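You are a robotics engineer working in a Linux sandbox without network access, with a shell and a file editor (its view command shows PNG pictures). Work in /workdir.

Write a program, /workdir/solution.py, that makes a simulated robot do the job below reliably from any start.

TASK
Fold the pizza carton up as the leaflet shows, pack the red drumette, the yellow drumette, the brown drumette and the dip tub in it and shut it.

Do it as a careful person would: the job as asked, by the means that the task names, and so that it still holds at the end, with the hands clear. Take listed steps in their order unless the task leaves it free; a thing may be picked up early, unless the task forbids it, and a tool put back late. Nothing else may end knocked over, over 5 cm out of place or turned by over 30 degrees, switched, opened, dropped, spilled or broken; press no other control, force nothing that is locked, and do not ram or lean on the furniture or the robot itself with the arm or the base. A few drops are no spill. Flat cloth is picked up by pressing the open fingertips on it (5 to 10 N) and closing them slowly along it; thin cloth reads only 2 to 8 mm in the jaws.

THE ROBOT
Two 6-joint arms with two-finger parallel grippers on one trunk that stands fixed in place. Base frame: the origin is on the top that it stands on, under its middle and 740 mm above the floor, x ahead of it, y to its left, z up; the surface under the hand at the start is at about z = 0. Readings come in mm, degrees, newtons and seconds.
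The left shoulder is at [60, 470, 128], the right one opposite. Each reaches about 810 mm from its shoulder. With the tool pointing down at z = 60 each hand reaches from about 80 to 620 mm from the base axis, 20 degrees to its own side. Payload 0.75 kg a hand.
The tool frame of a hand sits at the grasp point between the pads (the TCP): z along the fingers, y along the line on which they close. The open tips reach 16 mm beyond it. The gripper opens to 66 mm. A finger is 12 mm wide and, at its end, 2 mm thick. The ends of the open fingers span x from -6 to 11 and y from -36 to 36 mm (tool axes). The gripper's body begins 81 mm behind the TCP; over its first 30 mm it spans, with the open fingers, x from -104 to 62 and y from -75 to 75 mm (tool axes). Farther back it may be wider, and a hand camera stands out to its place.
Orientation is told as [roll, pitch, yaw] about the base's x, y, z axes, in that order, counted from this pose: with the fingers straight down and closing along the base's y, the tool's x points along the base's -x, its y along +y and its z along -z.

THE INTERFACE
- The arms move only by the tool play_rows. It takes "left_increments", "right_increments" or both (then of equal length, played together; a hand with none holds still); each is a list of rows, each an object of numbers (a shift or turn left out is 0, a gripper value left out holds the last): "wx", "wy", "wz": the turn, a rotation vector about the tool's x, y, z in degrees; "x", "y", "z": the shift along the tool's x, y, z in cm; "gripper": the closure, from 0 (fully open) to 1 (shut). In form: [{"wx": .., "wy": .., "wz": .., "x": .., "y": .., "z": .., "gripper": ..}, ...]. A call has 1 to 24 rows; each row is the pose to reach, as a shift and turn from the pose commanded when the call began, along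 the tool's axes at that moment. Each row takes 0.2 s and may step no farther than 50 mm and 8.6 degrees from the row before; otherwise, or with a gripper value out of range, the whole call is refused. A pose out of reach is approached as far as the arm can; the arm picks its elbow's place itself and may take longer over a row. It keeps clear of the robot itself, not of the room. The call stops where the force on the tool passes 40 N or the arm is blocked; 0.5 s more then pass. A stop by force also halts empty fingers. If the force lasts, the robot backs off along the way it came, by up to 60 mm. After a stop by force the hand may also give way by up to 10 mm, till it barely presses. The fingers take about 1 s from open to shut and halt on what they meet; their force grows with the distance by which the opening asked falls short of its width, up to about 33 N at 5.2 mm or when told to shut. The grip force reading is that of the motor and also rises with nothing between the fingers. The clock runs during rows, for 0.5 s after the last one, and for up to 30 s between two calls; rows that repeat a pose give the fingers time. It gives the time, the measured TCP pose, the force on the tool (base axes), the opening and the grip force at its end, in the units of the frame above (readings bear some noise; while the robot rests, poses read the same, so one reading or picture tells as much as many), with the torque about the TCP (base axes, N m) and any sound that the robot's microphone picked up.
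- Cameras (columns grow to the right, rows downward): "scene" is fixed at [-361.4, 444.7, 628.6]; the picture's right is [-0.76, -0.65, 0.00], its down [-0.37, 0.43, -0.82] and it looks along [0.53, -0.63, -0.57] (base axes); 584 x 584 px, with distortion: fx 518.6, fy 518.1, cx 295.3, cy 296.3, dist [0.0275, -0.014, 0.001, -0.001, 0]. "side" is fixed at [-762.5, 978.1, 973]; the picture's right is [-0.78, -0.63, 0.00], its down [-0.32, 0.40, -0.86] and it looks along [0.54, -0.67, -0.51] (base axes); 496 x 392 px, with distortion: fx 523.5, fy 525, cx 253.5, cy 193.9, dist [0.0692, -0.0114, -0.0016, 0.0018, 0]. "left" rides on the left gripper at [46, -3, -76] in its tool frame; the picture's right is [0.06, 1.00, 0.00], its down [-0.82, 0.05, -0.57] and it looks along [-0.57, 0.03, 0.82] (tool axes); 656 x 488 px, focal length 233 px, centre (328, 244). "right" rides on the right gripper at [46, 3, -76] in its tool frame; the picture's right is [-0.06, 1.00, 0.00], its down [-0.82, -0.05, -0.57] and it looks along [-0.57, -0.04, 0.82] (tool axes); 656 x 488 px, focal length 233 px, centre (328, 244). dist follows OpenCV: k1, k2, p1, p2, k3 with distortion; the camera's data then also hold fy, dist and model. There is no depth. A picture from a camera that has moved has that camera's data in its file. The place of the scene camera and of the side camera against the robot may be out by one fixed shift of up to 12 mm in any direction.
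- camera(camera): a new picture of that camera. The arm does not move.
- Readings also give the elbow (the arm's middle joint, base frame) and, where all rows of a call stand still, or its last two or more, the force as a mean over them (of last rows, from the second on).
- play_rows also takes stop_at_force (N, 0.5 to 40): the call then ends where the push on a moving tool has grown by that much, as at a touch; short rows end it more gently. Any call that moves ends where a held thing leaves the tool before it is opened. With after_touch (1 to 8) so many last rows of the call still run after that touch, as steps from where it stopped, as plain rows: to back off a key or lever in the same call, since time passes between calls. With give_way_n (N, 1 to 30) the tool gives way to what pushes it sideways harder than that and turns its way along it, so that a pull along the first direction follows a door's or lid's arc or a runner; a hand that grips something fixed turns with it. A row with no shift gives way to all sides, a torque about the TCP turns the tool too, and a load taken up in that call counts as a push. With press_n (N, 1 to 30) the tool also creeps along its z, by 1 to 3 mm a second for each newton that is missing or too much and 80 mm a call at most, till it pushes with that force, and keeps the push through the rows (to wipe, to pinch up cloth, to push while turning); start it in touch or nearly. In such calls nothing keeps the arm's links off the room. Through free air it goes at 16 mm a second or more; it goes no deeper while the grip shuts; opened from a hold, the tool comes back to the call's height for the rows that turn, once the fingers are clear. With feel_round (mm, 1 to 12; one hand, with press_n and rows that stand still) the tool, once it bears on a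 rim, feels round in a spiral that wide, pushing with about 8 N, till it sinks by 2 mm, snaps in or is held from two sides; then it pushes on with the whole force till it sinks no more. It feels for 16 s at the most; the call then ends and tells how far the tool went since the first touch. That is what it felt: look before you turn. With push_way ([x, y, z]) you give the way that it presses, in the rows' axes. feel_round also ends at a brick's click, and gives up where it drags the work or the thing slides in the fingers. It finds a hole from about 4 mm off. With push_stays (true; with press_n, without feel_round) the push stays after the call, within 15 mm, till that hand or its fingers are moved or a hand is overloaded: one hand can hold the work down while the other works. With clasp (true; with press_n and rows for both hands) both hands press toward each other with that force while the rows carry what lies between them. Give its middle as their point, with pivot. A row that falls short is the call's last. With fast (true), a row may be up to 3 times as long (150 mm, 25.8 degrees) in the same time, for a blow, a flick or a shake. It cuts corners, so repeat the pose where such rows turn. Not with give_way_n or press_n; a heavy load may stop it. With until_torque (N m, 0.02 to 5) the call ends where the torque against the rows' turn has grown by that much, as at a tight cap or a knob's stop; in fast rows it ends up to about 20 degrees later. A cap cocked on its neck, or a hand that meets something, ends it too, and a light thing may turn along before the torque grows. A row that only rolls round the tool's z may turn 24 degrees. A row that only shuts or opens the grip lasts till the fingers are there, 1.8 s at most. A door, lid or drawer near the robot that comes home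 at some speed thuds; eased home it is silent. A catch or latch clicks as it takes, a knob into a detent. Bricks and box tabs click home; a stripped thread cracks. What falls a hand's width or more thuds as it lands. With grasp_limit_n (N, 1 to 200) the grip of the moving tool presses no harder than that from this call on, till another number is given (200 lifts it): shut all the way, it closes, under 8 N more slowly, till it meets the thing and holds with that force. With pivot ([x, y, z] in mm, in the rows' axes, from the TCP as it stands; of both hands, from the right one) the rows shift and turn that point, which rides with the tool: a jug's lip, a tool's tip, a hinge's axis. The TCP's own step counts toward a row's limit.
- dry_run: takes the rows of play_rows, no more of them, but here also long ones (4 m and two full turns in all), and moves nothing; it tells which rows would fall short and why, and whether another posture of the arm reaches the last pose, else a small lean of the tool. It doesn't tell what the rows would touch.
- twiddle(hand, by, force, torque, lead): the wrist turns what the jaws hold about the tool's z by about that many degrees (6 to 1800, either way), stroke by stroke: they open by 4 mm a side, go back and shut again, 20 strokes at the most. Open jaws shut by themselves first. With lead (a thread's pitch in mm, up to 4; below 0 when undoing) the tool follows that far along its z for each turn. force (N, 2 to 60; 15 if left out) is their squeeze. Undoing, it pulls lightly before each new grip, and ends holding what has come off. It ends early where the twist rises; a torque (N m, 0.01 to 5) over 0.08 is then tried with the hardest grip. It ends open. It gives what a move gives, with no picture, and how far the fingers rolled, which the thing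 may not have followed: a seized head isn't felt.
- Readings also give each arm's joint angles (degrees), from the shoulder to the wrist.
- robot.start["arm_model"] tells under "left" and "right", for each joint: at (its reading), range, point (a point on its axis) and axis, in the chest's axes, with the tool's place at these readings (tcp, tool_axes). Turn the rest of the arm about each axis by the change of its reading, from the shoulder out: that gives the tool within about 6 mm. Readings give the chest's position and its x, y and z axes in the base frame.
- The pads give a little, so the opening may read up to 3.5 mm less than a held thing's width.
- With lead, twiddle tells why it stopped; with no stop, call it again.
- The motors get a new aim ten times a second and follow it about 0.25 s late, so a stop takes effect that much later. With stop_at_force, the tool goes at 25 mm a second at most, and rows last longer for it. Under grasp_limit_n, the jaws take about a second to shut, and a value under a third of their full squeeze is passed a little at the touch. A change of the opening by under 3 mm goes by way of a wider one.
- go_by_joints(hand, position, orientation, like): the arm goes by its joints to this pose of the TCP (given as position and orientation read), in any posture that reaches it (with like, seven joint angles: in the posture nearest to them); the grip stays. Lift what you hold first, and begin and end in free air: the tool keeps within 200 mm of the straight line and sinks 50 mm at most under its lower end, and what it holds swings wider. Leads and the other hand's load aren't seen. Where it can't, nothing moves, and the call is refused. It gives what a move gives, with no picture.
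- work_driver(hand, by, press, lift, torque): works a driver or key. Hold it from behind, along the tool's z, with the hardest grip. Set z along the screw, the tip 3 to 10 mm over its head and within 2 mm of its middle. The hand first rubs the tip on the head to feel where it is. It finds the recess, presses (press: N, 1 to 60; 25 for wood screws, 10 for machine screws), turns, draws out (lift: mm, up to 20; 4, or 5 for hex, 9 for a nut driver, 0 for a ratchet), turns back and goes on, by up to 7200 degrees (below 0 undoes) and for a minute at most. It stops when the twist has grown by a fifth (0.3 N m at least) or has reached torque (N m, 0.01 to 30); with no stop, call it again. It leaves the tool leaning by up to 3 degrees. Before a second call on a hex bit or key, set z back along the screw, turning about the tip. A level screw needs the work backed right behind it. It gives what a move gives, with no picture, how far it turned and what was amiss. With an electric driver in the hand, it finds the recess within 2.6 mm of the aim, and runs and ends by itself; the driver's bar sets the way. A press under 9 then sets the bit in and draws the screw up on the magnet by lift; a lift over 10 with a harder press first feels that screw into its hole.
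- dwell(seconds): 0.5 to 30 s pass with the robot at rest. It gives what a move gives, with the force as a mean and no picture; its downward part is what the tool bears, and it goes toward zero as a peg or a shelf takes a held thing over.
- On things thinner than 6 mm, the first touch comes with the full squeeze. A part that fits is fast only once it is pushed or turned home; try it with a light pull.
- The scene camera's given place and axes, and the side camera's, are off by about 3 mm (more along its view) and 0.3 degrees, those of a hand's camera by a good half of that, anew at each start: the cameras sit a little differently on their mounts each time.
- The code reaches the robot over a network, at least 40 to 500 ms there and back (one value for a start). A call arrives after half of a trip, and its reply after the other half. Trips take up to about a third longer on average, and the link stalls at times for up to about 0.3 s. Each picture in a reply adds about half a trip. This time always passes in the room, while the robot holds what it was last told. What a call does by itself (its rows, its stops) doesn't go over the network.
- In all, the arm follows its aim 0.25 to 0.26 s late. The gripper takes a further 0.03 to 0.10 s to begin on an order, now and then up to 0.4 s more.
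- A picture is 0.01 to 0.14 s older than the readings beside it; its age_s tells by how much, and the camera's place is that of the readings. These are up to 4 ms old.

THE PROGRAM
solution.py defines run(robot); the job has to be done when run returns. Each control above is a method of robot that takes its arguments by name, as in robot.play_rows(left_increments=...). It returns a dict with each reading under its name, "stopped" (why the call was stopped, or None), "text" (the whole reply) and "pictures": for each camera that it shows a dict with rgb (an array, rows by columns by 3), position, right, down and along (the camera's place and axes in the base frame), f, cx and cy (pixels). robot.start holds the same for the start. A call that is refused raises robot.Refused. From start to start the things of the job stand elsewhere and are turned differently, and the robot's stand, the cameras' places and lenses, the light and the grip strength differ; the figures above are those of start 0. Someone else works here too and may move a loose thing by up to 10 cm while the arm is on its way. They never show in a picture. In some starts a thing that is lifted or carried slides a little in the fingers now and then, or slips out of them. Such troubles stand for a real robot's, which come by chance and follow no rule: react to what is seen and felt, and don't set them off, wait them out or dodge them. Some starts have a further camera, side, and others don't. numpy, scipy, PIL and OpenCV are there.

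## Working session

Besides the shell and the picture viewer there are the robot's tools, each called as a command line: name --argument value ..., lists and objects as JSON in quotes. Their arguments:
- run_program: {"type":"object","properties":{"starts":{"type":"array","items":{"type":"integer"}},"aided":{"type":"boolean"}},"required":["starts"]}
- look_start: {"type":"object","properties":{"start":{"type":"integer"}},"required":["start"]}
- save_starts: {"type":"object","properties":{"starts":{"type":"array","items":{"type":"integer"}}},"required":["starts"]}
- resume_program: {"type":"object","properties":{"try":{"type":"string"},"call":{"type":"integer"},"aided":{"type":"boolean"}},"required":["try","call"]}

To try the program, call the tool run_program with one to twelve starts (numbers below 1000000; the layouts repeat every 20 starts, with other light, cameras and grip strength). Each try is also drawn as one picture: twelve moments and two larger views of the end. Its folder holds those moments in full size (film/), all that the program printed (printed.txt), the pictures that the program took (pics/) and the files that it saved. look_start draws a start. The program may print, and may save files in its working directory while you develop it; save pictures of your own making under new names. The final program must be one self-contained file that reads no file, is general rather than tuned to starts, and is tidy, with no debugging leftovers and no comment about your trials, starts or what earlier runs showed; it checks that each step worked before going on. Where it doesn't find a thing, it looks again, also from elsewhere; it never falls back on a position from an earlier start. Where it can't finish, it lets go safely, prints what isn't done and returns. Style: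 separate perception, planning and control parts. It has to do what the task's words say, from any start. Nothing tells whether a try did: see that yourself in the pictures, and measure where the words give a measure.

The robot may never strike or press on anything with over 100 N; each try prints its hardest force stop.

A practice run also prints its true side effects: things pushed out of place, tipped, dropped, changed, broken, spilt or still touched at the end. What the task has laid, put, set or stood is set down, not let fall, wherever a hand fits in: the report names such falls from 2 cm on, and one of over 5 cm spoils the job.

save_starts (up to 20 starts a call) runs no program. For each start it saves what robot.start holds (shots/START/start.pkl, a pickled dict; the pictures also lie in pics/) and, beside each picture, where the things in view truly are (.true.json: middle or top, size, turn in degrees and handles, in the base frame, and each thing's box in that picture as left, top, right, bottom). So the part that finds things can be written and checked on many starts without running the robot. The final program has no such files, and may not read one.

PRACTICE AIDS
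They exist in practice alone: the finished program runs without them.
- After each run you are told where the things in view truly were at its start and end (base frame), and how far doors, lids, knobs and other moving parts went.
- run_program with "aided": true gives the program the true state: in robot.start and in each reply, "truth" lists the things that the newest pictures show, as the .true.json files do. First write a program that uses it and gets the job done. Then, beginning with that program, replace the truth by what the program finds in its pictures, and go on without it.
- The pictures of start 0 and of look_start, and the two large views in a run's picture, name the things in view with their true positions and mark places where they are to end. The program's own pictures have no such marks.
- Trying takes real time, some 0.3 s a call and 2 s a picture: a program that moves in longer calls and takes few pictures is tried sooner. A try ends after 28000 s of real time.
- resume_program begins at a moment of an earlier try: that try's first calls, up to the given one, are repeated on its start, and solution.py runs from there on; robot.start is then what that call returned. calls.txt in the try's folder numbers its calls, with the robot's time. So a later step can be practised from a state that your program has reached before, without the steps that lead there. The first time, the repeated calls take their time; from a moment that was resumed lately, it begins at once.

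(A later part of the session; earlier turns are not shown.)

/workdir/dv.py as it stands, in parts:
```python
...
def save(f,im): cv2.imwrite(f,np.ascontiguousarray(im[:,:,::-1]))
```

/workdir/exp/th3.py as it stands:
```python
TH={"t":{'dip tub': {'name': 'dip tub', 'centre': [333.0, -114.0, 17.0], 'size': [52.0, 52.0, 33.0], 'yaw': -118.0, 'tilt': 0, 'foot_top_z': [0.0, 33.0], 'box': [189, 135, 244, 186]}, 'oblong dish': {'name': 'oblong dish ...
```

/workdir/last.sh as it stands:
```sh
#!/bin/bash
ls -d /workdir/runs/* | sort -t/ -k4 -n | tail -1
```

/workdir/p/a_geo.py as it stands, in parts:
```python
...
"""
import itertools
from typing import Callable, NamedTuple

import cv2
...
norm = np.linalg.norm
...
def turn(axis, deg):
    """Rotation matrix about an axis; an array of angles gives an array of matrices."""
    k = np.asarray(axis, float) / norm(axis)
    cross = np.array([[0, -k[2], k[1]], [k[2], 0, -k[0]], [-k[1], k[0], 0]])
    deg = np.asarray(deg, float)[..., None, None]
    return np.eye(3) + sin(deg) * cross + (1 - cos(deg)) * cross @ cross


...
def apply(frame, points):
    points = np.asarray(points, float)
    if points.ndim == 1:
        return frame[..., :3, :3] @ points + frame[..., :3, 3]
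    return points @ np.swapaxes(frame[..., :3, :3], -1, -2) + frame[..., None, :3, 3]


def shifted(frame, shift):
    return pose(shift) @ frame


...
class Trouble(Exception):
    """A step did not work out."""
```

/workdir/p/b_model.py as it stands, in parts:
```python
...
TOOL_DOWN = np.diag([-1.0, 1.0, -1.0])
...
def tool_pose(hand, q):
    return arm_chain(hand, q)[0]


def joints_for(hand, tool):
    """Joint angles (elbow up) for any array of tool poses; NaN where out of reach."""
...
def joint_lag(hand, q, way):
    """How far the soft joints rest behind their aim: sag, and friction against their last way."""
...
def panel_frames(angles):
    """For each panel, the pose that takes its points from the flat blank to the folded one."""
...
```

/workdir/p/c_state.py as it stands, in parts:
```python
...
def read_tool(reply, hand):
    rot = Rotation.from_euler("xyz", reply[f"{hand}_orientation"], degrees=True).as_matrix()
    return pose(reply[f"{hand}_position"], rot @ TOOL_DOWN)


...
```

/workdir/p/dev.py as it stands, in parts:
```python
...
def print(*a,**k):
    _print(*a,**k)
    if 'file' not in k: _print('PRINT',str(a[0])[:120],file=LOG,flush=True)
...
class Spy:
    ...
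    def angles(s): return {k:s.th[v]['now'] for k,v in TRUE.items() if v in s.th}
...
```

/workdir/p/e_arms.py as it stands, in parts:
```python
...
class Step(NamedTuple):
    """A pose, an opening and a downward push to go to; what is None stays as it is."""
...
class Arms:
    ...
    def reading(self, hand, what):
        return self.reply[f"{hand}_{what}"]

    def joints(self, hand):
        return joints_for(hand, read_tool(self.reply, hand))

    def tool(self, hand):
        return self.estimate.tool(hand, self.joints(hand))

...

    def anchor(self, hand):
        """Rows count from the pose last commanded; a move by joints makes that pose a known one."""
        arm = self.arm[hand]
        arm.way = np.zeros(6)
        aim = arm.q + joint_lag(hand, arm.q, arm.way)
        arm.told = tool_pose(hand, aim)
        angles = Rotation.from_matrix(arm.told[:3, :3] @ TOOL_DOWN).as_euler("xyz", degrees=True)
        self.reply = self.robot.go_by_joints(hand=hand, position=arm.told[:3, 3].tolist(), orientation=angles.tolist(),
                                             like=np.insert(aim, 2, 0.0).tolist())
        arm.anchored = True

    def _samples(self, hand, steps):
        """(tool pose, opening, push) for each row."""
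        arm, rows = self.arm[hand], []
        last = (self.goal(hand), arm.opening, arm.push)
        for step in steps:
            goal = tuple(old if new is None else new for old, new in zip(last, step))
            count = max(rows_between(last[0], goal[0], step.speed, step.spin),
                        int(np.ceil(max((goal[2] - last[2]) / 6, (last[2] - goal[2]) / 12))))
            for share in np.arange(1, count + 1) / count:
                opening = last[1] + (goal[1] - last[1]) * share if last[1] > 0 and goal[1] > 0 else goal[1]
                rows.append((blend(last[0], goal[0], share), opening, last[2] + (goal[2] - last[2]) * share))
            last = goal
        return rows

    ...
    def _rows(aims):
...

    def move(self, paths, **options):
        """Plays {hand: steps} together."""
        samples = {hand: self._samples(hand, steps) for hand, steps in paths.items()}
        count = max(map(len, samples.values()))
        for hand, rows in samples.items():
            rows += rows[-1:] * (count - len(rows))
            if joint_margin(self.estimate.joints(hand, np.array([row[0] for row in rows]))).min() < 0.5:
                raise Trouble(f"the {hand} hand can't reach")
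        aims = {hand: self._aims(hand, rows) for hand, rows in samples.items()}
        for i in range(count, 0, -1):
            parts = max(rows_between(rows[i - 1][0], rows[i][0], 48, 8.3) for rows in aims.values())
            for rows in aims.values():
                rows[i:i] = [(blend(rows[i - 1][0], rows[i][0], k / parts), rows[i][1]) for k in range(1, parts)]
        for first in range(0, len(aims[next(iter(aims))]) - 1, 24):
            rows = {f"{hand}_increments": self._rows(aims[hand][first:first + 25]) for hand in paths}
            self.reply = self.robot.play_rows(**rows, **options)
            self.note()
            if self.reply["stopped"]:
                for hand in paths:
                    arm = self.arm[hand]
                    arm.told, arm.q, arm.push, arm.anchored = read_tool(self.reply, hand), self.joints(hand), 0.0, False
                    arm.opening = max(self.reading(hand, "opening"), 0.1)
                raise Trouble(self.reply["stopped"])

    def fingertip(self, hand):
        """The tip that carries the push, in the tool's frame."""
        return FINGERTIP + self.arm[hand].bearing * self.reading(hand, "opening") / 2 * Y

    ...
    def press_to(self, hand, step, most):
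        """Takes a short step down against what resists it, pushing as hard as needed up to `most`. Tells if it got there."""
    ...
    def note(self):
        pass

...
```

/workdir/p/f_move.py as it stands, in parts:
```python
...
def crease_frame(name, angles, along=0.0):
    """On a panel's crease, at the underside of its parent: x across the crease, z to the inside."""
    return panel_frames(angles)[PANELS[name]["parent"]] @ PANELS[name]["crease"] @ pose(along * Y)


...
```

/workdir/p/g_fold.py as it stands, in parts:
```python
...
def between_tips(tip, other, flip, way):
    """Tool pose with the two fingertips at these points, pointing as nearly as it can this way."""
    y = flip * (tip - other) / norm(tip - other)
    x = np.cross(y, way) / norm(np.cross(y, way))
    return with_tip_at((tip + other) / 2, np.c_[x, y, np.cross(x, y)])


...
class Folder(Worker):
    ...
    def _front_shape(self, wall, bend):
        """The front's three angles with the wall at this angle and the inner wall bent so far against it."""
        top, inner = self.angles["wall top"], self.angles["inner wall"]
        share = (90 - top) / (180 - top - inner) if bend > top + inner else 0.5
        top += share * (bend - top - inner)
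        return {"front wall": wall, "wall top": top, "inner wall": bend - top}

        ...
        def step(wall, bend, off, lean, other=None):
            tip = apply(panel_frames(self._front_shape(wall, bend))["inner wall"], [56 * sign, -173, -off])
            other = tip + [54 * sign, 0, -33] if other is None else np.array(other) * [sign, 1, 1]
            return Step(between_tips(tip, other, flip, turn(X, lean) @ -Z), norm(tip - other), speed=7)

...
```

```bash
cd /workdir && cat p/g_fold.py p/dev.py exp/h.py exp/g5.py mk2.sh
```

```text
# ======================================================================================
# Skills: folding
# ======================================================================================

FRONT = ("front wall", "wall top", "inner wall")


class Pinch(NamedTuple):
    """A hand across a crease: one fingertip on the card inside it, one at the panel's edge."""
    frame: np.ndarray
    flip: int

    def inner(self, roll, opening, x, z=CARD):
        return self.frame @ with_tip_at([x, 0, z], turn(-Y, roll) @ pointing(90 * self.flip), self.flip * opening / 2)

    def outer(self, roll, opening, x, z=0.0):
        return self.inner(roll, -opening, x, z)


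def between_tips(tip, other, flip, way):
    """Tool pose with the two fingertips at these points, pointing as nearly as it can this way."""
    y = flip * (tip - other) / norm(tip - other)
    x = np.cross(y, way) / norm(np.cross(y, way))
    return with_tip_at((tip + other) / 2, np.c_[x, y, np.cross(x, y)])


def pinch_need(name, angles):
    """Room to raise a panel; the blank drifts inward on the way."""
    width, drift = PANEL_WIDTH[name], 10 + max(0.0, 40 - angles[name])
    alongs = {"side": (20, -20, 50, -50), "wing": (0, -25, 25), "flap": (0, -45, 45), "wall": (0,)}[name.split()[-1]]
    options = []
    for hand, flip, along in itertools.product(HANDS, (1, -1), alongs):
        frame = crease_frame(name, angles, along)
        pinch = Pinch(frame, flip)
        tools = [pinch.outer(-5, 66, width + 8, 70), pinch.outer(-5, 66, width + 8), pinch.inner(45, 45, -15),
                 pinch.inner(45, 45, -drift), astride(frame @ pose(-drift * X), flip, 142, 14)]
        options.append(fixed_to_carton(hand, tools, (flip, along), abs(along) / 3))
    points = carton_points(*({**angles, name: angle} for angle in (angles[name], 45, 90, 135)))
    return Need(np.vstack([points, points - drift * crease_frame(name, angles)[:3, 0]]), options)


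class Folder(Worker):
    """Folds the carton's panels."""

    def _pinch(self, name, option):
        flip, along = option.how
        return Pinch(self.estimate.carton @ crease_frame(name, self.angles, along), flip)

    def _meet_flat_edge(self, hand, pinch, width, opening):
        """Sets one fingertip on the card and the other against its edge, just off the table."""
        arms, arm, roll = self.arms, self.arms.arm[hand], -2.9

        def outer_height():
            return apply(arms.tool(hand), FINGERTIP - pinch.flip * arms.reading(hand, "opening") / 2 * Y)[2]

        arm.bearing = -pinch.flip
        arms.land(hand, [Step(pinch.outer(-5, arm.opening, width + 8, 12)), Step(pinch.outer(-5, opening, width + 8, 7), opening),
                         Step(pinch.outer(-5, opening, width + 8), speed=3)], 0.0)
        self.move(hand, [Step(pinch.outer(-5, opening, width - 5), push=6, speed=3)])
        table, arm.bearing = outer_height(), pinch.flip
        for _ in range(4):
            self.move(hand, [Step(pinch.inner(roll, opening, width - opening - 5), push=max(arm.push, 18), spin=1), Step()])
            arms.bear(hand, 26)
            hover = outer_height() - table
            if 0.12 < hover < 0.7:
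                break
            roll += 0.7 if hover <= 0.12 else -np.degrees((hover - 0.35) / opening)
        return roll, width - opening - 5

    def _meet_raised_edge(self, hand, pinch, width, angle, force):
        """Sets one fingertip into the crease, with the panel's edge next to the other finger."""
        arm, roll, x = self.arms.arm[hand], -1.5, -4.0
        opening = min(arm.opening - 3.5, width * (cos(angle) - 0.13 * sin(angle)) - x + 5)
        arm.bearing = pinch.flip
        self.arms.land(hand, [Step(pinch.inner(roll, arm.opening, x - 2, 14)), Step(pinch.inner(roll, opening, x, 9), opening),
                              Step(pinch.inner(roll, opening, x), speed=3)], CARD)
        self.move(hand, [Step(pinch.inner(roll, opening, x), push=0.55 * force)])
        self.arms.bear(hand, force)
        return roll, x

    def _roll_up(self, hand, pinch, roll, x, top, force):
        """Squeezes the panel's edge and rolls about the inner fingertip, then lets the panel go."""
        arms = self.arms
        self.move(hand, [Step(pinch.inner(roll, arms.arm[hand].opening - 3, x), 0), Step()], grasp_limit_n=13)
        opening, rolls = arms.reading(hand, "opening"), np.linspace(roll, top, int(np.ceil(top / 12)) + 1)[1:]
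        for roll in rolls:
            x -= 8 / len(rolls)
            self.move(hand, [Step(pinch.inner(roll, opening, x), push=arms.push_for(hand, force), spin=4)])
            before, opening = opening, arms.reading(hand, "opening")
            if opening < before - 10:
                break
        self.move(hand, [Step(push=0.4 * arms.arm[hand].push), Step(pinch.inner(roll, opening + 4, x, 6), opening + 4, 0),
                         Step(pinch.inner(roll, 66, x, 14), 66, speed=6),
                         Step(pinch.inner(0, 66, x + 10, 75))])

    def _fold_over(self, hand, pinch, x, top):
        """Shuts the fingers on a panel that stands half up and folds it over, so that it springs back less."""
        start = self.arms.arm[hand].opening
        shut = [Step(pinch.inner(-3, opening, x * opening / start, CARD + max(0, 18 - opening) * 0.8), opening - 3,
                     self.arms.arm[hand].push * (opening > 16)) for opening in np.linspace(start, 4, int(start / 5))[1:]]
        self.move(hand, shut + [Step(opening=0), Step()], grasp_limit_n=200)
        arc = [Step(astride(pinch.frame, pinch.flip, angle, 14)) for angle in np.linspace(90, top, 10)]
        self.move(hand, arc + [Step()])
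        self.move(hand, arc[::-1] + [Step(opening=26), Step(astride(pinch.frame, pinch.flip, 88, 85))])

    def slope(self, name):
        """A panel's angle; the narrow wall top counts with the inner wall."""
        return self.angles[name] + (self.angles["wall top"] if name == "inner wall" else 0)

    def raise_panel(self, name, top=143.0):
        """One stroke that leaves a panel higher than it was: the first ones lift its edge, the last folds it over."""
        need, width = pinch_need(name, self.angles), PANEL_WIDTH[name]
        option = self.prepare(need._replace(options=[o for o in need.options if self.clear_of_carton(o, self.angles)])).option
        hand = option.hand
        self.reach(hand, option.tools(self.estimate.carton)[0], min(66, width + 18))
        self.eyes.check(hand)
        pinch, angle = self._pinch(name, option), self.slope(name)
        if angle < 4:
            inside = 3.0 if name == "inner wall" else 6.0
            self._roll_up(hand, pinch, *self._meet_flat_edge(hand, pinch, width, width + inside), 23, 26)
            folded, drift = 29, 20
        elif angle < 32:
            force = 24 if angle < 15 else 18
            self._roll_up(hand, pinch, *self._meet_raised_edge(hand, pinch, width, angle, force), 45, force)
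            folded, drift = angle + 51, 12
        else:
            self._fold_over(hand, pinch, self._meet_raised_edge(hand, pinch, width, angle, 14)[1], top)
            folded, drift = top - 8, 3
        self.eyes.expect(self.estimate.place - drift * pinch.frame[:3, 0], 8, 2, {name: springs_back_to(folded)})
        self.eyes.check(hand)

    def _hold_for(self, options, shapes=(), upright=False, fits=None):
        """Brings the carton to where one hand can work on it, and has the other hold it. Tells the option chosen."""
        plan = self.prepare(Need(carton_points(self.angles, *({**self.angles, **shape} for shape in shapes)), options,
                                 self.holds(upright), fits))
        self.park(plan.option.hand)
        self.take_hold(plan.helper)
        self.move(plan.helper.hand, [Step(plan.helper.tools(self.estimate.carton)[-1], push=7, speed=5, spin=3)])
        return plan.option

    def _ear_arc(self, name):
        """Fingertip points that sweep an ear in. They follow the ear with its side a little short of upright."""
        side = name.split()[0] + " side"
        crease = PANELS[name]["crease"]
        touched = (crease[:3, 3] + 43 * crease[:3, 0]) * [132 / 116, 1, 0]

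        def tip(angle, off):
            return apply(panel_frames({side: 77, name: angle})[name], touched - off * Z) - 20 * Z

        arc = [tip(0, 30)] + [tip(angle, 8) for angle in range(0, 151, 15)]
        return np.array([arc[0] + 55 * Z, *arc, arc[-3], arc[-5], tip(70, 14), tip(70, 14) + 55 * Z])

    def fold_ear(self, name):
        """One hand holds the carton while the other sweeps the ear round, well past square."""
        option = self._hold_for([leaning_home(hand, self._ear_arc(name)[[0, 1, 5, 8, 12, 16]], yaw, lean, (yaw, lean))
                                 for hand in HANDS for yaw in (-90, -45, 0, 45, 90) for lean in (0, 20)])
        hand = option.hand
        self.reach(hand, option.tools(self.estimate.carton)[0], 0)
        self.eyes.check(hand)
        tools = leaning_home(hand, self._ear_arc(name), *option.how).tools(self.estimate.carton)
        self.move(hand, [Step(tool, speed=14) for tool in tools])
        self.let_go(OTHER[hand])
        self.eyes.expect(self.estimate.place, 3, 2, {name: 72})
        self.eyes.check(hand)

    def _front_shape(self, wall, bend):
        """The front's three angles with the wall at this angle and the inner wall bent so far against it."""
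        top, inner = self.angles["wall top"], self.angles["inner wall"]
        share = (90 - top) / (180 - top - inner) if bend > top + inner else 0.5
        top += share * (bend - top - inner)
        return {"front wall": wall, "wall top": top, "inner wall": bend - top}

    def _front_lift(self, flip, along):
        """Tool poses, in the carton's frame, that raise the front wall by the inner wall."""
        def astride_at(wall, slope, depth=17):
            shape = self._front_shape(wall, slope - wall)
            return astride(crease_frame("inner wall", shape, along), flip, shape["inner wall"], depth)

        start = self.angles["front wall"]
        slope = min(sum(self.angles[name] for name in FRONT) + 6, 122)
        arc = [astride_at(wall, min(slope + 1.2 * (wall - start), 122)) for wall in np.linspace(start, 108, 10)]
        return [astride_at(start, slope, 80), *arc, astride_at(85, 118), astride_at(60, 104), astride_at(60, 104, 80)]

    def _front_roll(self, flip, sign):
        """Steps, in the carton's frame, with which one finger rolls the inner wall over. The other first pushes
        the nearer side upright, so that its ear sinks under the wall top, and then goes round to back the front wall."""
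        def step(wall, bend, off, lean, other=None):
            tip = apply(panel_frames(self._front_shape(wall, bend))["inner wall"], [56 * sign, -173, -off])
            other = tip + [54 * sign, 0, -33] if other is None else np.array(other) * [sign, 1, 1]
            return Step(between_tips(tip, other, flip, turn(X, lean) @ -Z), norm(tip - other), speed=7)

        wall, bend = self.angles["front wall"], self.angles["wall top"] + self.angles["inner wall"]
        start = step(wall, bend, 20, 12)
        return [start._replace(pose=shifted(start.pose, 50 * Z), speed=25), start._replace(speed=15), step(wall, bend, 5, 12),
                step(70, bend + 8, 4, 8), step(76, bend + 12, 4, 5, (92, -72, 37)), step(84, 76, 2, 0, (92, -66, 34)),
                step(86, 95, 1, 0, (92, -66, 30)), step(87, 108, 1, 0, (92, -68, 28)), step(87, 120, 1, 0, (93, -70, 27)),
                step(87, 121, 1, 0, (101, -82, 28)), step(87, 122, 1, 0, (93, -98, 28)), step(87, 123, 1, 0, (74, -97, 28)),
                step(88, 130, 1, 0, (58, -90, 27)), step(88, 142, 1, 0, (56, -89, 24)), step(89, 153, 1, 0, (56, -89, 21)),
                step(89, 164, 1, 0, (56, -89, 19))]

    def lift_front(self):
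        """One hand holds the carton while the other grips the inner wall and swings the front wall up with it."""
        options = [fixed_to_carton(hand, np.array(self._front_lift(flip, along))[[0, 1, 5, 10, 13]], (flip, along), abs(along) / 3)
                   for hand in HANDS for flip in (1, -1) for along in (0, -40, 40)]
        option = self._hold_for(options, [{"front wall": 45}])
        hand = option.hand
        self.reach(hand, option.tools(self.estimate.carton)[0], 34)
        self.eyes.check(hand)
        above, down, *arc, away = self.estimate.carton @ np.array(self._front_lift(*option.how))
        self.move(hand, [Step(above), Step(down, speed=12), Step(opening=0), Step()], grasp_limit_n=200)
        self.move(hand, [Step(tool, speed=10) for tool in arc] + [Step(opening=34), Step(away, speed=15)])
        self.let_go(OTHER[hand])
        self.eyes.expect(self.estimate.place, 4, 2, self._front_shape(55, 45))
        self.eyes.check(hand)

    def roll_front(self):
        """One hand holds a side upright; the other rolls the inner wall over the ears and squeezes its tabs home."""
        def grip(flip, sign, depth):
            return astride(crease_frame("front wall", {}, 56 * sign) @ pose(-3.3 * X), flip, 90, depth)

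        options = [fixed_to_carton(hand, [self._front_roll(flip, sign)[i].pose for i in (0, 1, 4, 8, 10, 15)] + [grip(flip, sign, 80)],
                                   (flip, sign)) for hand in HANDS for flip in (1, -1) for sign in (1, -1)]
        option = self._hold_for(options, upright=True, fits=lambda option, hold: hold.how == SIDES[option.how[1] > 0])
        hand, arms = option.hand, self.arms
        self.reach(hand, option.tools(self.estimate.carton)[0], 63)
        self.eyes.check(hand)
        steps = [step._replace(pose=self.estimate.carton @ step.pose) for step in self._front_roll(*option.how)]
        arms.arm[hand].bearing = option.how[0]
        self.move(hand, steps[:6])
        if not all(arms.press_to(hand, step, 26) for step in steps[6:]):
            raise Trouble("the inner wall doesn't go down")
        self.move(hand, [Step(self.estimate.carton @ grip(*option.how, 15), 8, 0, speed=3), Step(opening=0), Step(), Step()],
                  grasp_limit_n=200)
        self.let_go(hand)
        self.let_go(OTHER[hand])
        self.eyes.expect(self.estimate.place, 4, 2, dict.fromkeys((*FRONT, *SIDES, "left front ear", "right front ear"), 90))
        self.eyes.check(hand)

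# ---------------------------------------------------------------- dev
LOG=open('log.txt','w')
def log(*a): print(*a,file=LOG,flush=True)
_print=print
def print(*a,**k):
    _print(*a,**k)
    if 'file' not in k: _print('PRINT',str(a[0])[:120],file=LOG,flush=True)
def f1(v): return '['+' '.join(f'{x:.1f}' for x in v)+']'
def f0(v): return '['+' '.join(f'{x:.0f}' for x in v)+']'
SHORT={'left side':'LS','right side':'RS','left front ear':'LFE','right front ear':'RFE','left back ear':'LBE','right back ear':'RBE','front wall':'FW','wall top':'WT','inner wall':'IW','back wall':'BW','lid':'LID','flap':'FL','left wing':'LW','right wing':'RW'}
LONG={v:k for k,v in SHORT.items()}
TRUE={k:'pizza carton '+{'flap':'lid flap','left wing':'left lid wing','right wing':'right lid wing'}.get(k,k) for k in SHORT}
class Spy:
    """robot wrapper that keeps the newest truth and counts calls"""
    def __init__(s,robot,n=0):
        s.r=robot; s.start=robot.start; s.Refused=robot.Refused; s.th={}; s.n=n; s.keep(robot.start)
    def keep(s,r):
        s.now={t['name']:t for t in r.get('truth') or []}; s.th.update(s.now); return r
    def __getattr__(s,k):
        def call(**a):
            r=getattr(s.r,k)(**a); s.n+=1
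            extra={k:str(v)[:110] for k,v in r.items() if k not in('text','truth','pictures','time_s') and not k.startswith(('left_','right_','chest','left joints','right joints','stops so','stopped in')) and v}
            extra.pop('stopped',0)
            if extra: log('  !',s.n,extra)
            return s.keep(r)
        return call
    def angles(s): return {k:s.th[v]['now'] for k,v in TRUE.items() if v in s.th}
    def place(s):
        t=s.th['pizza carton']; p=np.array([*t['centre'][:2],t['yaw']],float)
        A=[];B=[]
        for k,v in TRUE.items():
            if v in s.now and PANELS[k]['parent']=='bottom': A.append(PANELS[k]['crease'][:2,3]); B.append(s.now[v]['pivot'][:2])
        if len(A)==4:
            A=np.array(A);B=np.array(B,float); a=A-A.mean(0); b=B-B.mean(0)
            y=atan2((a[:,0]*b[:,1]-a[:,1]*b[:,0]).sum(),(a*b).sum()); p[2]+=np.clip(wrap(y-p[2]),-.5,.5); p[:2]+=np.clip(B.mean(0)-p[:2],-.5,.5)
        return p
    def tr(s):
        t=s.now.get('pizza carton'); o=''
        if t: o+=f"C{f0(t['centre'])} y{t['yaw']%360:.0f} "+(f"t{t['tilt']} " if t['tilt'] else '')
        return o+' '.join(f"{SHORT[k]}{s.now[v]['now']:.0f}" for k,v in TRUE.items() if v in s.now and abs(s.now[v]['now'])>1.5)
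import pickle,base64
class Dev:
    def __init__(s,robot,state=None):
        s.robot=Spy(robot)
        if state is None:
            s.est=Estimate(robot.start); s.arms=Arms(s.robot,s.est); s.est.x[24:]=s.robot.place(); s.est.cov[24:,24:]=np.diag([.2,.2,.05])
        else:
            n,e,arm,reply=pickle.loads(base64.b64decode(state)); s.robot.n=n
            s.est=Estimate.__new__(Estimate); s.est.__dict__=e; s.arms=Arms.__new__(Arms); s.arms.robot=s.robot; s.arms.estimate=s.est; s.arms.reply=reply; s.arms.heard=[]; s.arms.arm={}
            for h in HANDS: s.arms.arm[h]=Arm.__new__(Arm); s.arms.arm[h].__dict__=arm[h]
    def mark(s,name,quiet=False):
        reply={k:v for k,v in s.arms.reply.items() if k not in('pictures','truth','text')}
        open(f'state_{name}.txt','w').write(base64.b64encode(pickle.dumps((s.robot.n,s.est.__dict__,{h:a.__dict__ for h,a in s.arms.arm.items()},reply))).decode()); quiet or log('MARK',name,s.robot.n)
    def cam(s,c='scene'): return s.robot.camera(camera=c)['pictures'][c]
    def sync(s,c='scene'):
        if c: s.cam(c)
        s.est.x[24:]=s.robot.place(); s.est.angles.update(s.robot.angles()); log(s.robot.n,'sync',s.robot.tr())
    def look(s,h):
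        pic=s.cam(h); e=s.est; q=joints_for(h,read_camera(pic)@inv(e.mount[h])); f=lambda x: inv(e.camera(h,q,x))@flat_pose(x[24:])
        T=f(e.x); about=inv(e.mount[h])[:3,3]
        def diff(T2): D=T2@inv(T); return np.r_[apply(D,about)-about,rotvec(D[:3,:3])]
        H=np.stack([diff(f(e.x+0.01*v))/0.01 for v in np.eye(27)],1)
        T2,qual,n,info=OLD['align'](OLD['View'](pic),T,np.sqrt(np.diag(H@e.cov@H.T))+[1,1,1,.4,.4,.4],about)
        if T2 is None or qual<.3: log('look failed',qual); return
        e.update(H,diff(T2),info['cov']+np.diag([.4,.4,.4,.15,.15,.15])**2); log(s.robot.n,f'look {h} q{qual:.2f} n{n:.0f} d{f1(diff(T2))}')
    def to(s,h,T,opening=None):
        q=s.est.joints(h,T)
        if joint_margin(q)<1: raise Trouble(f'{h} no reach {q}')
        s.arms.follow(h,[T],opening)
    def state(s,h):
        Ci=inv(s.est.carton); T=s.arms.tool(h); G=s.arms.goal(h); rd=lambda k:s.arms.reading(h,k)
        return f"{h[0].upper()}{f0(apply(Ci@T,FINGERTIP))} e{f0(Ci[:3,:3]@(T[:3,3]-G[:3,3]))} F{f0(Ci[:3,:3]@rd('wrist_force'))} o{rd('opening')} g{rd('gripper_force'):.0f}"
    def go(s,tag,paths,**k):
        r=s.arms.move(paths,**k)
        if tag: log(s.robot.n,tag,' '.join(s.state(h) for h in paths),'|',s.robot.tr())
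        return r
    def up(s,h,dz=70,opening=None): s.go('',{h:[Step(push=0),Step(shifted(s.arms.goal(h),dz*Z),opening)]})
    def park(s,h):
        s.to(h,pose((300,300 if h=='left' else -380,260),pointing(0)))
def furnish(room,th):
    th={k:v for k,v in th.items() if k!="dip tub"}
    room.things={}
    for n,t in th.items():
        pl=[*t.get('centre',[0,0])[:2],t.get('yaw',0)]
        if n=='leaflet': room.things[n]=easel(pl,t['size'])
        if n=='oblong dish': room.things[n]=block(pl,(125,200,34))
        if n=='dip tub': room.things[n]=post(pl,27,34)
class TrueEyes:
    def __init__(s,d,room): s.d=d; s.room=room; s.last=None
    def check(s,hand):
        s.d.cam(); s.d.est.x[24:]=s.d.robot.place(); s.d.est.x[26]%=360; s.d.est.angles.update(s.d.robot.angles()); t=s.d.robot.tr(); furnish(s.room,s.d.robot.th)
        if t!=s.last: log(s.d.robot.n,t)
        s.last=t; s.d.mark(s.d.robot.n,True)
    def expect(s,place,mm,deg,angles={}): pass
def worker(d,cls=None):
    room=Room(); w=(cls or Folder)(d.arms,TrueEyes(d,room),room); d.robot.th={**TH.get('t',{}),**d.robot.th}; w.eyes.check('left')
    plan0=room.plan; said=[None]
    def plan(*a):
        p=plan0(*a)
        t='none' if p is None else f"{f0(p.way[-1]) if len(p.way)>1 else 'stay'} {p.option.hand} {p.option.how} {f0(apply(inv(flat_pose(p.way[-1]))@p.helper.tools(flat_pose(p.way[-1]))[1],FINGERTIP)) if p.helper else ''}"
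        if t!=said[0]: log('plan',t,f'{p.ease:.2f}' if p else '')
        said[0]=t; return p
    room.plan=plan
    return w
def calibrate(d):
    C=d.est.carton
    for p,R in (((0,20,130),pointing(200,15,180)),((-40,0,90),pointing(130,10,90)),((-60,30,90),pointing(290,15,270))):
        d.to('right',C@pose(p,R)); d.look('right')
    d.park('right')
    for p,R in (((-20,-110,130),pointing(180,20,-90)),((0,-90,90),pointing(110,25,-90)),((-30,-120,90),pointing(250,15,-90))):
        d.to('left',C@pose(p,R)); d.look('left')
    d.park('left')

def trace(d,w,test,n=1):
    mv=w.move
    def move(h,steps,**k):
        if not test(steps): return mv(h,steps,**k)
        for i in range(0,len(steps),n):
            r=d.go('',{h:steps[i:i+n]},**k)
            if r: return r
    w.move=move

def trace_all(d,test=lambda paths:True,only=None):
    mv=d.arms.move
    def move(paths,**k):
        r=mv(paths,**k)
        if test(paths):
            t=d.robot.tr()
            if only: t=' '.join(x for x in t.replace(' -','_-').split() if x.startswith(only))
            log(d.robot.n,' '.join(d.state(h)+f' p{d.arms.arm[h].push:.0f}' for h in paths),'|',t)
        return r
    d.arms.move=move
def low(d): return lambda paths: any(apply(d.arms.tool(h),FINGERTIP)[2]<45 for h in paths)
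def run(robot):
    d=Dev(robot,STATE); w=worker(d)
    trace_all(d,lambda p:any(apply(d.arms.tool(h),FINGERTIP)[2]<85 for h in p),("LS","LFE","RS","C","RFE","FW","WT","IW"))
    trace(d,w,lambda s:len(s)==6)
    if w.angles['front wall']>35: w.roll_front(); d.mark('front')
#!/bin/bash
# mk2.sh exp.py [statefile]
cd /workdir
{ cat p/a_geo.py p/b_model.py p/c_state.py p/d_plan.py p/e_arms.py p/f_move.py p/g_fold.py p/dev.py; echo "def _old():"; cat src/vis0.py src/vis1.py | sed 's/^/    /'; echo "    return locals()"; echo "OLD=_old()"; cat exp/h.py exp/th3.py
if [ -n "$2" ]; then echo "STATE='$(cat $2)'"; else echo "STATE=None"; fi; cat $1; } > solution.py; python3 -m py_compile solution.py
```

```bash
cd /workdir && ls runs/057* runs/057*/film pics tmp | head -80; python3 - <<'E'
import json,glob
t=json.load(open('shots/3/pics/000_scene.true.json')) if glob.glob('shots/3/pics/000_scene.true.json') else None
print(glob.glob('shots/3/*'),glob.glob('shots/3/pics/*'))
if t:
    for x in (t if isinstance(t,list) else t.get('things',t)):
        print(json.dumps(x)[:330])
E
```

```text
pics:

runs/057_start3:
calls.txt
film
film.png
log.txt
pics
printed.txt
solution.py
state_248.txt
state_252.txt
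state_257.txt

runs/057_start3/film:
00_461s.png
01_461s.png
02_461s.png
03_461s.png
04_461s.png
05_461s.png
06_477s.png
07_477s.png
08_489s.png
09_489s.png
10_503s.png
11_503s.png

tmp:
010_start17.png
010_start3.png
a.png
cal_out.pkl
lay.py
log.txt
m.png
scenes0.png
scenes12.png
scenes18.png
scenes6.png
t1.py
t2.py
t3.py
t4.py
t5.py
t6.py
t7.py
t8.py
t9.py
['shots/3/start.pkl', 'shots/3/pics'] ['shots/3/pics/000_scene.png', 'shots/3/pics/000_left.json', 'shots/3/pics/000_left.png', 'shots/3/pics/000_side.true.json', 'shots/3/pics/000_scene.json', 'shots/3/pics/000_scene.true.json', 'shots/3/pics/000_right.true.json', 'shots/3/pics/000_right.png', 'shots/3/pics/000_left.true.json', 'shots/3/pics/000_side.json', 'shots/3/pics/000_right.json', 'shots/3/pics/000_side.png']
{"name": "pizza carton", "centre": [135.0, -239.0, 2.0], "size": [183.0, 173.0, 3.0], "yaw": 179.0, "tilt": 0, "foot_top_z": [0.0, 3.0], "box": [208, 348, 351, 475]}
{"name": "red drumette", "centre": [171.0, 93.0, 18.0], "size": [82.0, 37.0, 28.0], "yaw": 101.0, "tilt": 0, "foot_top_z": [4.0, 32.0], "box": [104, 309, 148, 329]}
{"name": "pizza carton inside", "top": [135.0, -241.0, 3.0], "size": [156.0, 136.0], "yaw": 179.0}
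{"name": "yellow drumette", "centre": [231.0, 108.0, 19.0], "size": [82.0, 37.0, 29.0], "yaw": -77.0, "tilt": 0, "foot_top_z": [4.0, 33.0], "box": [115, 279, 159, 301]}
{"name": "brown drumette", "centre": [290.0, 124.0, 18.0], "size": [82.0, 36.0, 28.0], "yaw": 109.0, "tilt": 0, "foot_top_z": [4.0, 32.0], "box": [126, 259, 169, 276]}
{"name": "dip tub", "centre": [333.0, -114.0, 17.0], "size": [52.0, 52.0, 33.0], "yaw": -118.0, "tilt": 0, "foot_top_z": [0.0, 33.0], "box": [255, 278, 283, 308]}
{"name": "oblong dish", "centre": [231.0, 108.0, 6.0], "size": [125.0, 200.0, 12.0], "yaw": 105.0, "tilt": 0, "foot_top_z": [0.0, 12.0], "box": [88, 250, 184, 343]}
{"name": "pizza carton left front ear", "centre": [252.0, -128.0, 2.0], "handles": [[242.0, -105.0, 2.0]], "moves": "turns", "axis": [1.0, -0.01, 0.0], "pivot": [252.0, -157.0, 2.0], "now": -0.0, "shut_open": [90.0, 0.0], "box": [235, 322, 276, 348]}
{"name": "pizza carton inner wall", "centre": [137.0, -74.0, 2.0], "handles": [[137.0, -59.0, 2.0]], "moves": "turns", "axis": [1.0, -0.01, 0.0], "pivot": [136.0, -98.0, 2.0], "now": 0.0, "shut_open": [90.0, 0.0], "box": [158, 330, 234, 416]}
{"name": "pizza carton wall top", "centre": [136.0, -101.0, 2.0], "moves": "turns", "axis": [1.0, -0.01, 0.0], "pivot": [136.0, -105.0, 2.0], "now": -0.0, "shut_open": [90.0, 0.0], "box": [181, 338, 237, 417]}
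{"name": "pizza carton front wall", "centre": [136.0, -129.0, 2.0], "moves": "turns", "axis": [1.0, -0.01, 0.0], "pivot": [136.0, -153.0, 2.0], "now": -0.0, "shut_open": [90.0, 0.0], "box": [183, 337, 262, 431]}
{"name": "pizza carton left side", "centre": [251.0, -240.0, 2.0], "moves": "turns", "axis": [-0.01, -1.0, 0.0], "pivot": [226.0, -240.0, 2.0], "now": 0.0, "shut_open": [90.0, 0.0], "box": [263, 329, 361, 385]}
{"name": "leaflet", "centre": [551.0, -169.0, 133.0], "size": [420.0, 193.0, 265.0], "yaw": -110.0, "tilt": 0, "foot_top_z": [0.0, 265.0], "box": [239, 62, 468, 315]}
{"name": "pizza carton left back ear", "centre": [249.0, -351.0, 2.0], "handles": [[240.0, -371.0, 2.0]], "moves": "turns", "axis": [-1.0, 0.01, 0.0], "pivot": [250.0, -324.0, 2.0], "now": 0.0, "shut_open": [90.0, 0.0], "box": [350, 365, 387, 396]}
{"name": "pizza carton right front ear", "centre": [21.0, -126.0, 2.0], "handles": [[25.0, -103.0, 2.0]], "moves": "turns", "axis": [1.0, -0.01, 0.0], "pivot": [20.0, -155.0, 2.0], "now": -0.0, "shut_open": [90.0, 0.0], "box": [167, 418, 209, 454]}
{"name": "pizza carton back wall", "centre": [134.0, -350.0, 2.0], "moves": "turns", "axis": [-1.0, 0.01, 0.0], "pivot": [134.0, -326.0, 2.0], "now": -0.0, "shut_open": [90.0, 0.0], "box": [303, 386, 377, 486]}
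```

```bash
cd /workdir && python3 - <<'E'
from PIL import Image
im=Image.open('shots/3/pics/000_scene.png').crop((225,50,480,325)).resize((1020,1100),Image.LANCZOS); im.save('tmp/leaf.png')
E
cat runs/057*/log.txt
```

```text
248 C[231 -150 2] y141 LS65 RS70 LFE68 RFE75 FW46 WT13 IW37
plan stay right (1, -1) [97 0 25] 0.99
251 L[110 0 83] e[0 0 -1] F[-5 6 2] o34.0 g0 p0 | C[231_-150 LS65 RS70 LFE68 RFE75 FW46 WT13 IW37
253 L[95 -2 23] e[-2 -2 -2] F[-3 1 5] o2.2 g29 p0 | C[232_-151 LS65 RS76 LFE68 RFE75 FW46 WT13 IW37
254 L[92 -1 24] e[1 -1 -1] F[5 -4 6] o1.6 g29 p7 | C[229_-150 LS65 RS90 LFE68 RFE87 FW44 WT13 IW37
257 C[229 -150 2] y142 LS65 RS90 LFE68 RFE87 FW44 WT13 IW37
259 R[-83 -143 59] e[0 0 1] F[-1 -1 2] o62.6 g0 p0 | C[229_-150 LS65 RS90 LFE68 RFE87 FW44 WT13 IW37
260 R[-83 -128 55] e[-0 1 -2] F[-2 -10 0] o62.6 g0 p0 | C[229_-150 LS65 RS90 LFE68 RFE87 FW44 WT14 IW39
261 R[-83 -89 64] e[-0 -1 -1] F[-2 -8 0] o62.6 g0 p0 | C[229_-150 LS64 RS90 LFE73 RFE88 FW58 WT20 IW55
262 R[-75 -80 69] e[-2 -5 11] F[-2 -6 6] o55.4 g0 p0 | C[229_-150 LS77 RS91 LFE105 RFE88 FW46 WT18 IW48
263 R[-73 -70 65] e[1 -6 14] F[-2 -5 7] o50.2 g0 p0 | C[229_-150 LS82 RS91 LFE129 RFE88 FW46 WT18 IW48
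264 R[-74 -66 60] e[-0 -6 17] F[-1 0 11] o45.2 g0 p0 | C[229_-150 LS82 RS91 LFE136 RFE88 FW46 WT18 IW48
265 R[-74 -66 60] e[-0 -6 17] F[-0 -1 15] o44.7 g0 p9 | C[229_-150 LS82 RS91 LFE136 RFE88 FW46 WT18 IW48
266 R[-75 -66 60] e[-1 -5 17] F[-2 -4 24] o44.2 g0 p18 | C[229_-150 LS81 RS91 LFE136 RFE88 FW46 WT18 IW48
267 R[-75 -66 60] e[-1 -5 17] F[-2 -2 25] o43.7 g0 p22 | C[229_-150 LS81 RS91 LFE136 RFE88 FW46 WT18 IW48
```

View /workdir/runs/057_start3/film/11_503s.png

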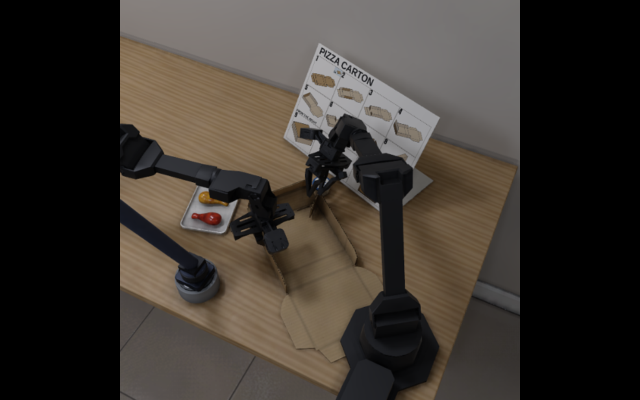

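```bash
cd /workdir && python3 - <<'E'
import re
s=open('p/g_fold.py').read()
a=s.index('        def step(wall, bend, off, lean, other=None):'); b=s.index('    def lift_front')
s=s[:a]+'''        def step(wall, bend, far, off, lean, other=None):
            tip = apply(panel_frames(self._front_shape(wall, bend))["inner wall"], [62 * sign, -141.2 - far, -off])
            other = tip + [57 * sign, 3, -27] if other is None else np.array(other) * [sign, 1, 1]
            return Step(between_tips(tip, other, flip, turn(X, lean) @ -Z), norm(tip - other), speed=7)

        wall, bend = self.angles["front wall"], self.angles["wall top"] + self.angles["inner wall"]
        start = step(wall, bend, 12, 22, 14)
        return [start._replace(pose=shifted(start.pose, 55 * Z), speed=25), start._replace(speed=15), step(wall, bend, 12, 5, 14),
                step(65, 58, 12, 3, 10), step(78, 62, 12, 2, 5), step(89, 68, 14, 1, 0), step(89, 69, 15, 1, 0, (92, -66, 38)),
                step(90, 82, 22, 0, 0, (92, -62, 36)), step(90, 96, 27, 0, 0, (92, -60, 32)), step(89, 110, 30, 1, 0, (92, -60, 28)),
                step(88, 120, 31, 2, 0, (94, -64, 27)), step(88, 121, 31, 2, 0, (103, -82, 28)), step(88, 122, 31, 1, 0, (95, -100, 28)),
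                step(88, 123, 31, 1, 0, (77, -98, 28)), step(88, 130, 31, 1, 0, (63, -90, 27)), step(88, 142, 31, 1, 0, (62, -89, 24)),
                step(89, 153, 31, 1, 0, (62, -89, 21)), step(89, 164, 31, 1, 0, (62, -89, 19))]

'''+s[b:]
s=s.replace("for i in (0, 1, 4, 8, 10, 15)]","for i in (0, 1, 6, 10, 12, 17)]").replace('crease_frame("front wall", {}, 56 * sign)','crease_frame("front wall", {}, 62 * sign)')
s=s.replace("steps[:6]","steps[:7]").replace("steps[6:]","steps[7:]")
open('p/g_fold.py','w').write(s)
E
sed -i 's/len(s)==6/len(s)==7/' exp/g5.py; ./mk2.sh exp/g5.py runs/051*/state_lift.txt; ls -d runs/051*
```

```text
runs/051_start3
```

resume_program --try "051_start3" --call 247 --aided true

```text
start 3: the program crashed; ended at 517 s after 29 calls; force stops 0; side effects: wing box front is still touched; wing box inner is still touched; wing box right side is still touched; picture: runs/058_start3/film.png
truly, at the start (base frame, mm): pizza carton middle [135.0, -239.0, 2.0], turned 179.0 degrees; red drumette middle [171.0, 93.0, 18.0], turned 101.0 degrees; pizza carton inside top [135.0, -241.0, 3.0], turned 179.0 degrees; yellow drumette middle [231.0, 108.0, 19.0], turned -77.0 degrees; brown drumette middle [290.0, 124.0, 18.0], turned 109.0 degrees; dip tub middle [333.0, -114.0, 17.0], turned -118.0 degrees; oblong dish middle [231.0, 108.0, 6.0], turned 105.0 degrees; pizza carton left front ear middle [252.0, -128.0, 2.0], turned to -0.0 degrees (shut 90.0, open 0.0); pizza carton inner wall middle [137.0, -74.0, 2.0], turned to 0.0 degrees (shut 90.0, open 0.0); pizza carton wall top middle [136.0, -101.0, 2.0], turned to -0.0 degrees (shut 90.0, open 0.0); pizza carton front wall middle [136.0, -129.0, 2.0], turned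 to -0.0 degrees (shut 90.0, open 0.0); pizza carton left side middle [251.0, -240.0, 2.0], turned to 0.0 degrees (shut 90.0, open 0.0); leaflet middle [551.0, -169.0, 133.0], turned -110.0 degrees; pizza carton left back ear middle [249.0, -351.0, 2.0], turned to 0.0 degrees (shut 90.0, open 0.0); pizza carton right front ear middle [21.0, -126.0, 2.0], turned to -0.0 degrees (shut 90.0, open 0.0); pizza carton back wall middle [134.0, -350.0, 2.0], turned to -0.0 degrees (shut 90.0, open 0.0)
truly, at the end (base frame, mm): pizza carton middle [231.0, -150.0, 2.0], turned 142.0 degrees; red drumette middle [171.0, 93.0, 18.0], turned 101.0 degrees; pizza carton inside top [229.0, -151.0, 3.0], turned 142.0 degrees; yellow drumette middle [231.0, 108.0, 19.0], turned -77.0 degrees; brown drumette middle [290.0, 124.0, 18.0], turned 109.0 degrees; dip tub middle [392.0, -162.0, 17.0], turned -99.0 degrees; pizza carton right side middle [159.0, -93.0, 26.0], turned to 90.5 degrees (shut 90.0, open 0.0); pizza carton left front ear middle [333.0, -124.0, 28.0], turned to 89.3 degrees (shut 90.0, open 0.0); pizza carton wall top middle [284.0, -82.0, 53.0], turned to 33.1 degrees (shut 90.0, open 0.0); pizza carton inner wall middle [272.0, -97.0, 39.0], turned to 103.2 degrees (shut 90.0, open 0.0); pizza carton front wall middle [285.0, -81.0, 26.0], turned to 88.3 degrees (shut 90.0, open 0.0); pizza carton left side middle [304.0, -208.0, 26.0], turned to 84.7 degrees (shut 90.0, open 0.0); pizza carton right front ear middle [233.0, -46.0, 25.0], turned to 89.5 degrees (shut 90.0, open 0.0); pizza carton right back ear middle [91.0, -180.0, 26.0], turned to -0.3 degrees (shut 90.0, open 0.0); pizza carton back wall middle [162.0, -237.0, 2.0], turned to -0.0 degrees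 (shut 90.0, open 0.0); pizza carton left back ear middle [236.0, -295.0, 25.0], turned to -0.3 degrees (shut 90.0, open 0.0)
truly, parts that move: pizza carton left front ear turns from 90 (shut) to 0 (open) degrees: -0 at the start, -0 to 101.9 on the way, 89.3 at the end; pizza carton inner wall turns from 90 (shut) to 0 (open) degrees: 0 at the start, 0 to 105.7 on the way, 103.2 at the end; pizza carton wall top turns from 90 (shut) to 0 (open) degrees: -0 at the start, -0 to 34.5 on the way, 33.1 at the end; pizza carton front wall turns from 90 (shut) to 0 (open) degrees: -0 at the start, -0 to 89.8 on the way, 88.3 at the end; pizza carton left side turns from 90 (shut) to 0 (open) degrees: 0 at the start, 0 to 90.6 on the way, 84.7 at the end; pizza carton left back ear turns from 90 (shut) to 0 (open) degrees: 0 at the start, -0.3 to 0 on the way, -0.3 at the end; pizza carton right front ear turns from 90 (shut) to 0 (open) degrees: -0 at the start, -0 to 89.6 on the way, 89.5 at the end; pizza carton back wall turns from 90 (shut) to 0 (open) degrees: -0 at the start, -0 to 0.1 on the way, -0 at the end
Traceback (most recent call last):
  File "solution.py", line 1457, in run
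    if w.angles['front wall']>35: w.roll_front(); d.mark('front')
                                  ~~~~~~~~~~~~^^
  File "solution.py", line 1157, in roll_front
    if not all(arms.press_to(hand, step, 26) for step in steps[7:]):
           ~~~^^^^^^^^^^^^^^^^^^^^^^^^^^^^^^^^^^^^^^^^^^^^^^^^^^^^^
  File "solution.py", line 1157, in <genexpr>
    if not all(arms.press_to(hand, step, 26) for step in steps[7:]):
               ~~~~~~~~~~~~~^^^^^^^^^^^^^^^^
  File "solution.py", line 745, in press_to
    self.move({hand: [step._replace(push=push), Step()]})
    ~~~~~~~~~^^^^^^^^^^^^^^^^^^^^^^^^^^^^^^^^^^^^^^^^^^^^
  File "solution.py", line 1443, in move
    r=mv(paths,**k)
  File "solution.py", line 714, in move
    raise Trouble(self.reply["stopped"])
<run_path>.Trouble: stopped in row 2 (right hand): the held thing left the tool; the commanded pose is now the measured one
```

```bash
cd /workdir && cat $(./last.sh)/log.txt
```

```text
248 C[231 -150 2] y141 LS65 RS70 LFE68 RFE75 FW46 WT13 IW37
plan stay right (1, -1) [97 0 25] 1.00
251 L[110 1 83] e[0 1 -1] F[-6 7 0] o34.0 g0 p0 | C[231_-150 LS65 RS70 LFE68 RFE75 FW46 WT13 IW37
253 L[96 -2 25] e[-1 -1 -0] F[0 -0 4] o2.1 g29 p0 | C[232_-150 LS65 RS76 LFE68 RFE75 FW46 WT13 IW37
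254 L[91 -1 26] e[-0 -1 0] F[5 -4 6] o1.6 g29 p7 | C[230_-150 LS65 RS90 LFE68 RFE87 FW44 WT13 IW37
257 C[230 -150 2] y141 LS65 RS90 LFE68 RFE87 FW44 WT13 IW37
259 R[-89 -148 45] e[2 -2 5] F[-2 -10 13] o62.2 g0 p0 | C[230_-150 LS65 RS90 LFE68 RFE87 FW44 WT13 IW37
260 R[-89 -131 46] e[1 -2 7] F[-2 -9 4] o62.8 g0 p0 | C[230_-150 LS65 RS90 LFE68 RFE87 FW44 WT13 IW37
261 R[-91 -104 50] e[-0 -1 -0] F[-0 -9 0] o63.2 g0 p0 | C[230_-150 LS67 RS90 LFE76 RFE88 FW61 WT18 IW49
262 R[-91 -88 52] e[-0 -1 -0] F[-1 -8 -1] o62.6 g0 p0 | C[230_-150 LS67 RS90 LFE83 RFE89 FW74 WT20 IW52
263 R[-91 -73 51] e[-0 -1 1] F[-1 -7 0] o63.3 g0 p0 | C[230_-150 LS68 RS90 LFE102 RFE89 FW87 WT20 IW51
264 R[-80 -72 53] e[-3 -3 2] F[-1 -2 2] o39.5 g1 p0 | C[230_-150 LS88 RS90 LFE89 RFE89 FW79 WT22 IW58
265 R[-79 -62 49] e[-2 -1 2] F[-1 4 2] o40.9 g2 p0 | C[230_-150 LS88 RS90 LFE89 RFE89 FW82 WT25 IW63
266 R[-79 -58 45] e[-2 -0 2] F[-0 2 3] o37.8 g2 p0 | C[230_-150 LS90 RS90 LFE89 RFE89 FW83 WT27 IW71
267 R[-79 -58 38] e[-2 -1 1] F[-1 0 1] o36.4 g1 p0 | C[230_-150 LS91 RS90 LFE89 RFE89 FW83 WT32 IW82
268 R[-80 -61 37] e[-2 -2 3] F[-2 -2 0] o38.0 g2 p0 | C[230_-150 LS88 RS90 LFE89 RFE89 FW80 WT33 IW86
269 R[-82 -68 38] e[1 -0 4] F[1 9 6] o51.8 g1 p0 | C[230_-150 LS85 RS90 LFE88 RFE89 FW80 WT32 IW86
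270 R[-77 -77 37] e[1 0 3] F[1 7 4] o57.8 g2 p0 | C[230_-150 LS86 RS90 LFE88 RFE89 FW80 WT31 IW88
271 R[-70 -77 37] e[-0 -1 3] F[1 5 3] o47.0 g0 p0 | C[231_-150 LS86 RS90 LFE88 RFE89 FW82 WT32 IW89
272 R[-65 -75 35] e[-2 -1 3] F[-1 0 5] o34.9 g1 p0 | C[231_-150 LS85 RS90 LFE89 RFE89 FW86 WT32 IW92
273 R[-64 -76 33] e[-2 -1 6] F[-1 -4 2] o29.9 g2 p0 | C[231_-150 LS84 RS90 LFE89 RFE90 FW88 WT33 IW99
274 R[-64 -75 33] e[-2 -1 6] F[-2 -5 4] o30.0 g2 p9 | C[231_-150 LS84 RS90 LFE89 RFE90 FW88 WT33 IW99
275 R[-64 -74 31] e[-1 0 4] F[-2 -4 7] o30.0 g3 p18 | C[231_-150 LS84 RS90 LFE91 RFE90 FW90 WT33 IW100
```

```bash
cd /workdir && python3 - <<'E'
s=open('p/e_arms.py').read()
a=s.index('    def anchor(self, hand):'); b=s.index('    def _samples')
s=s[:a]+'''    def _command(self, hand, tool):
        """Rows count from the pose last commanded; a move by joints makes that pose a known one."""
        angles = Rotation.from_matrix(tool[:3, :3] @ TOOL_DOWN).as_euler("xyz", degrees=True)
        self.reply = self.robot.go_by_joints(hand=hand, position=tool[:3, 3].tolist(), orientation=angles.tolist(),
                                             like=np.insert(joints_for(hand, tool), 2, 0.0).tolist())

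    def anchor(self, hand):
        arm = self.arm[hand]
        arm.way = np.zeros(6)
        arm.told = tool_pose(hand, arm.q + joint_lag(hand, arm.q, arm.way))
        self._command(hand, arm.told)
        arm.anchored = True

'''+s[b:]
a=s.index('        for first in range(0, len(aims[next(iter(aims))]) - 1, 24):'); b=s.index('    def fingertip')
s=s[:a]+'''        self._play(aims, carrying, options)

    def _play(self, aims, carrying, options):
        done, count = 0, len(next(iter(aims.values()))) - 1
        while done < count:
            rows = {f"{hand}_increments": self._rows(aims[hand][done:done + 25]) for hand in aims}
            self.reply = self.robot.play_rows(**rows, **options)
            self.note()
            stopped = self.reply["stopped"]
            if not stopped:
                done += 24
            elif "left the tool" in stopped and not carrying:  # only card that came off the fingers
                done += int(re.search(r"row (\\d+)", stopped).group(1))
                for hand in aims:
                    self._command(hand, aims[hand][done][0])
            else:
                for hand in aims:
                    arm = self.arm[hand]
                    arm.told, arm.q, arm.push, arm.anchored = read_tool(self.reply, hand), self.joints(hand), 0.0, False
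                    arm.opening = max(self.reading(hand, "opening"), 0.1)
                raise Trouble(stopped)

'''+s[b:]
s=s.replace("def move(self, paths, **options):","def move(self, paths, carrying=False, **options):")
open('p/e_arms.py','w').write(s)
s=open('p/a_geo.py').read()
s=s.replace("import itertools\n","import itertools\nimport re\n")
open('p/a_geo.py','w').write(s)
s=open('p/g_fold.py').read()
s=s.replace('''        self.move(hand, steps[:7])
        if not all(arms.press_to(hand, step, 26) for step in steps[7:]):
            raise Trouble("the inner wall doesn't go down")
''','''        self.move(hand, steps[:7] + [Step()])
        self.move(hand, [step._replace(push=8) for step in steps[7:14]])
        self.move(hand, [step._replace(push=12, speed=4) for step in steps[14:]])
''')
open('p/g_fold.py','w').write(s)
E
sed -i 's/len(s)==7/len(s)==4 and s[0].speed==4/' exp/g5.py; ./mk2.sh exp/g5.py runs/051*/state_lift.txt
```

```text
(no output)
```

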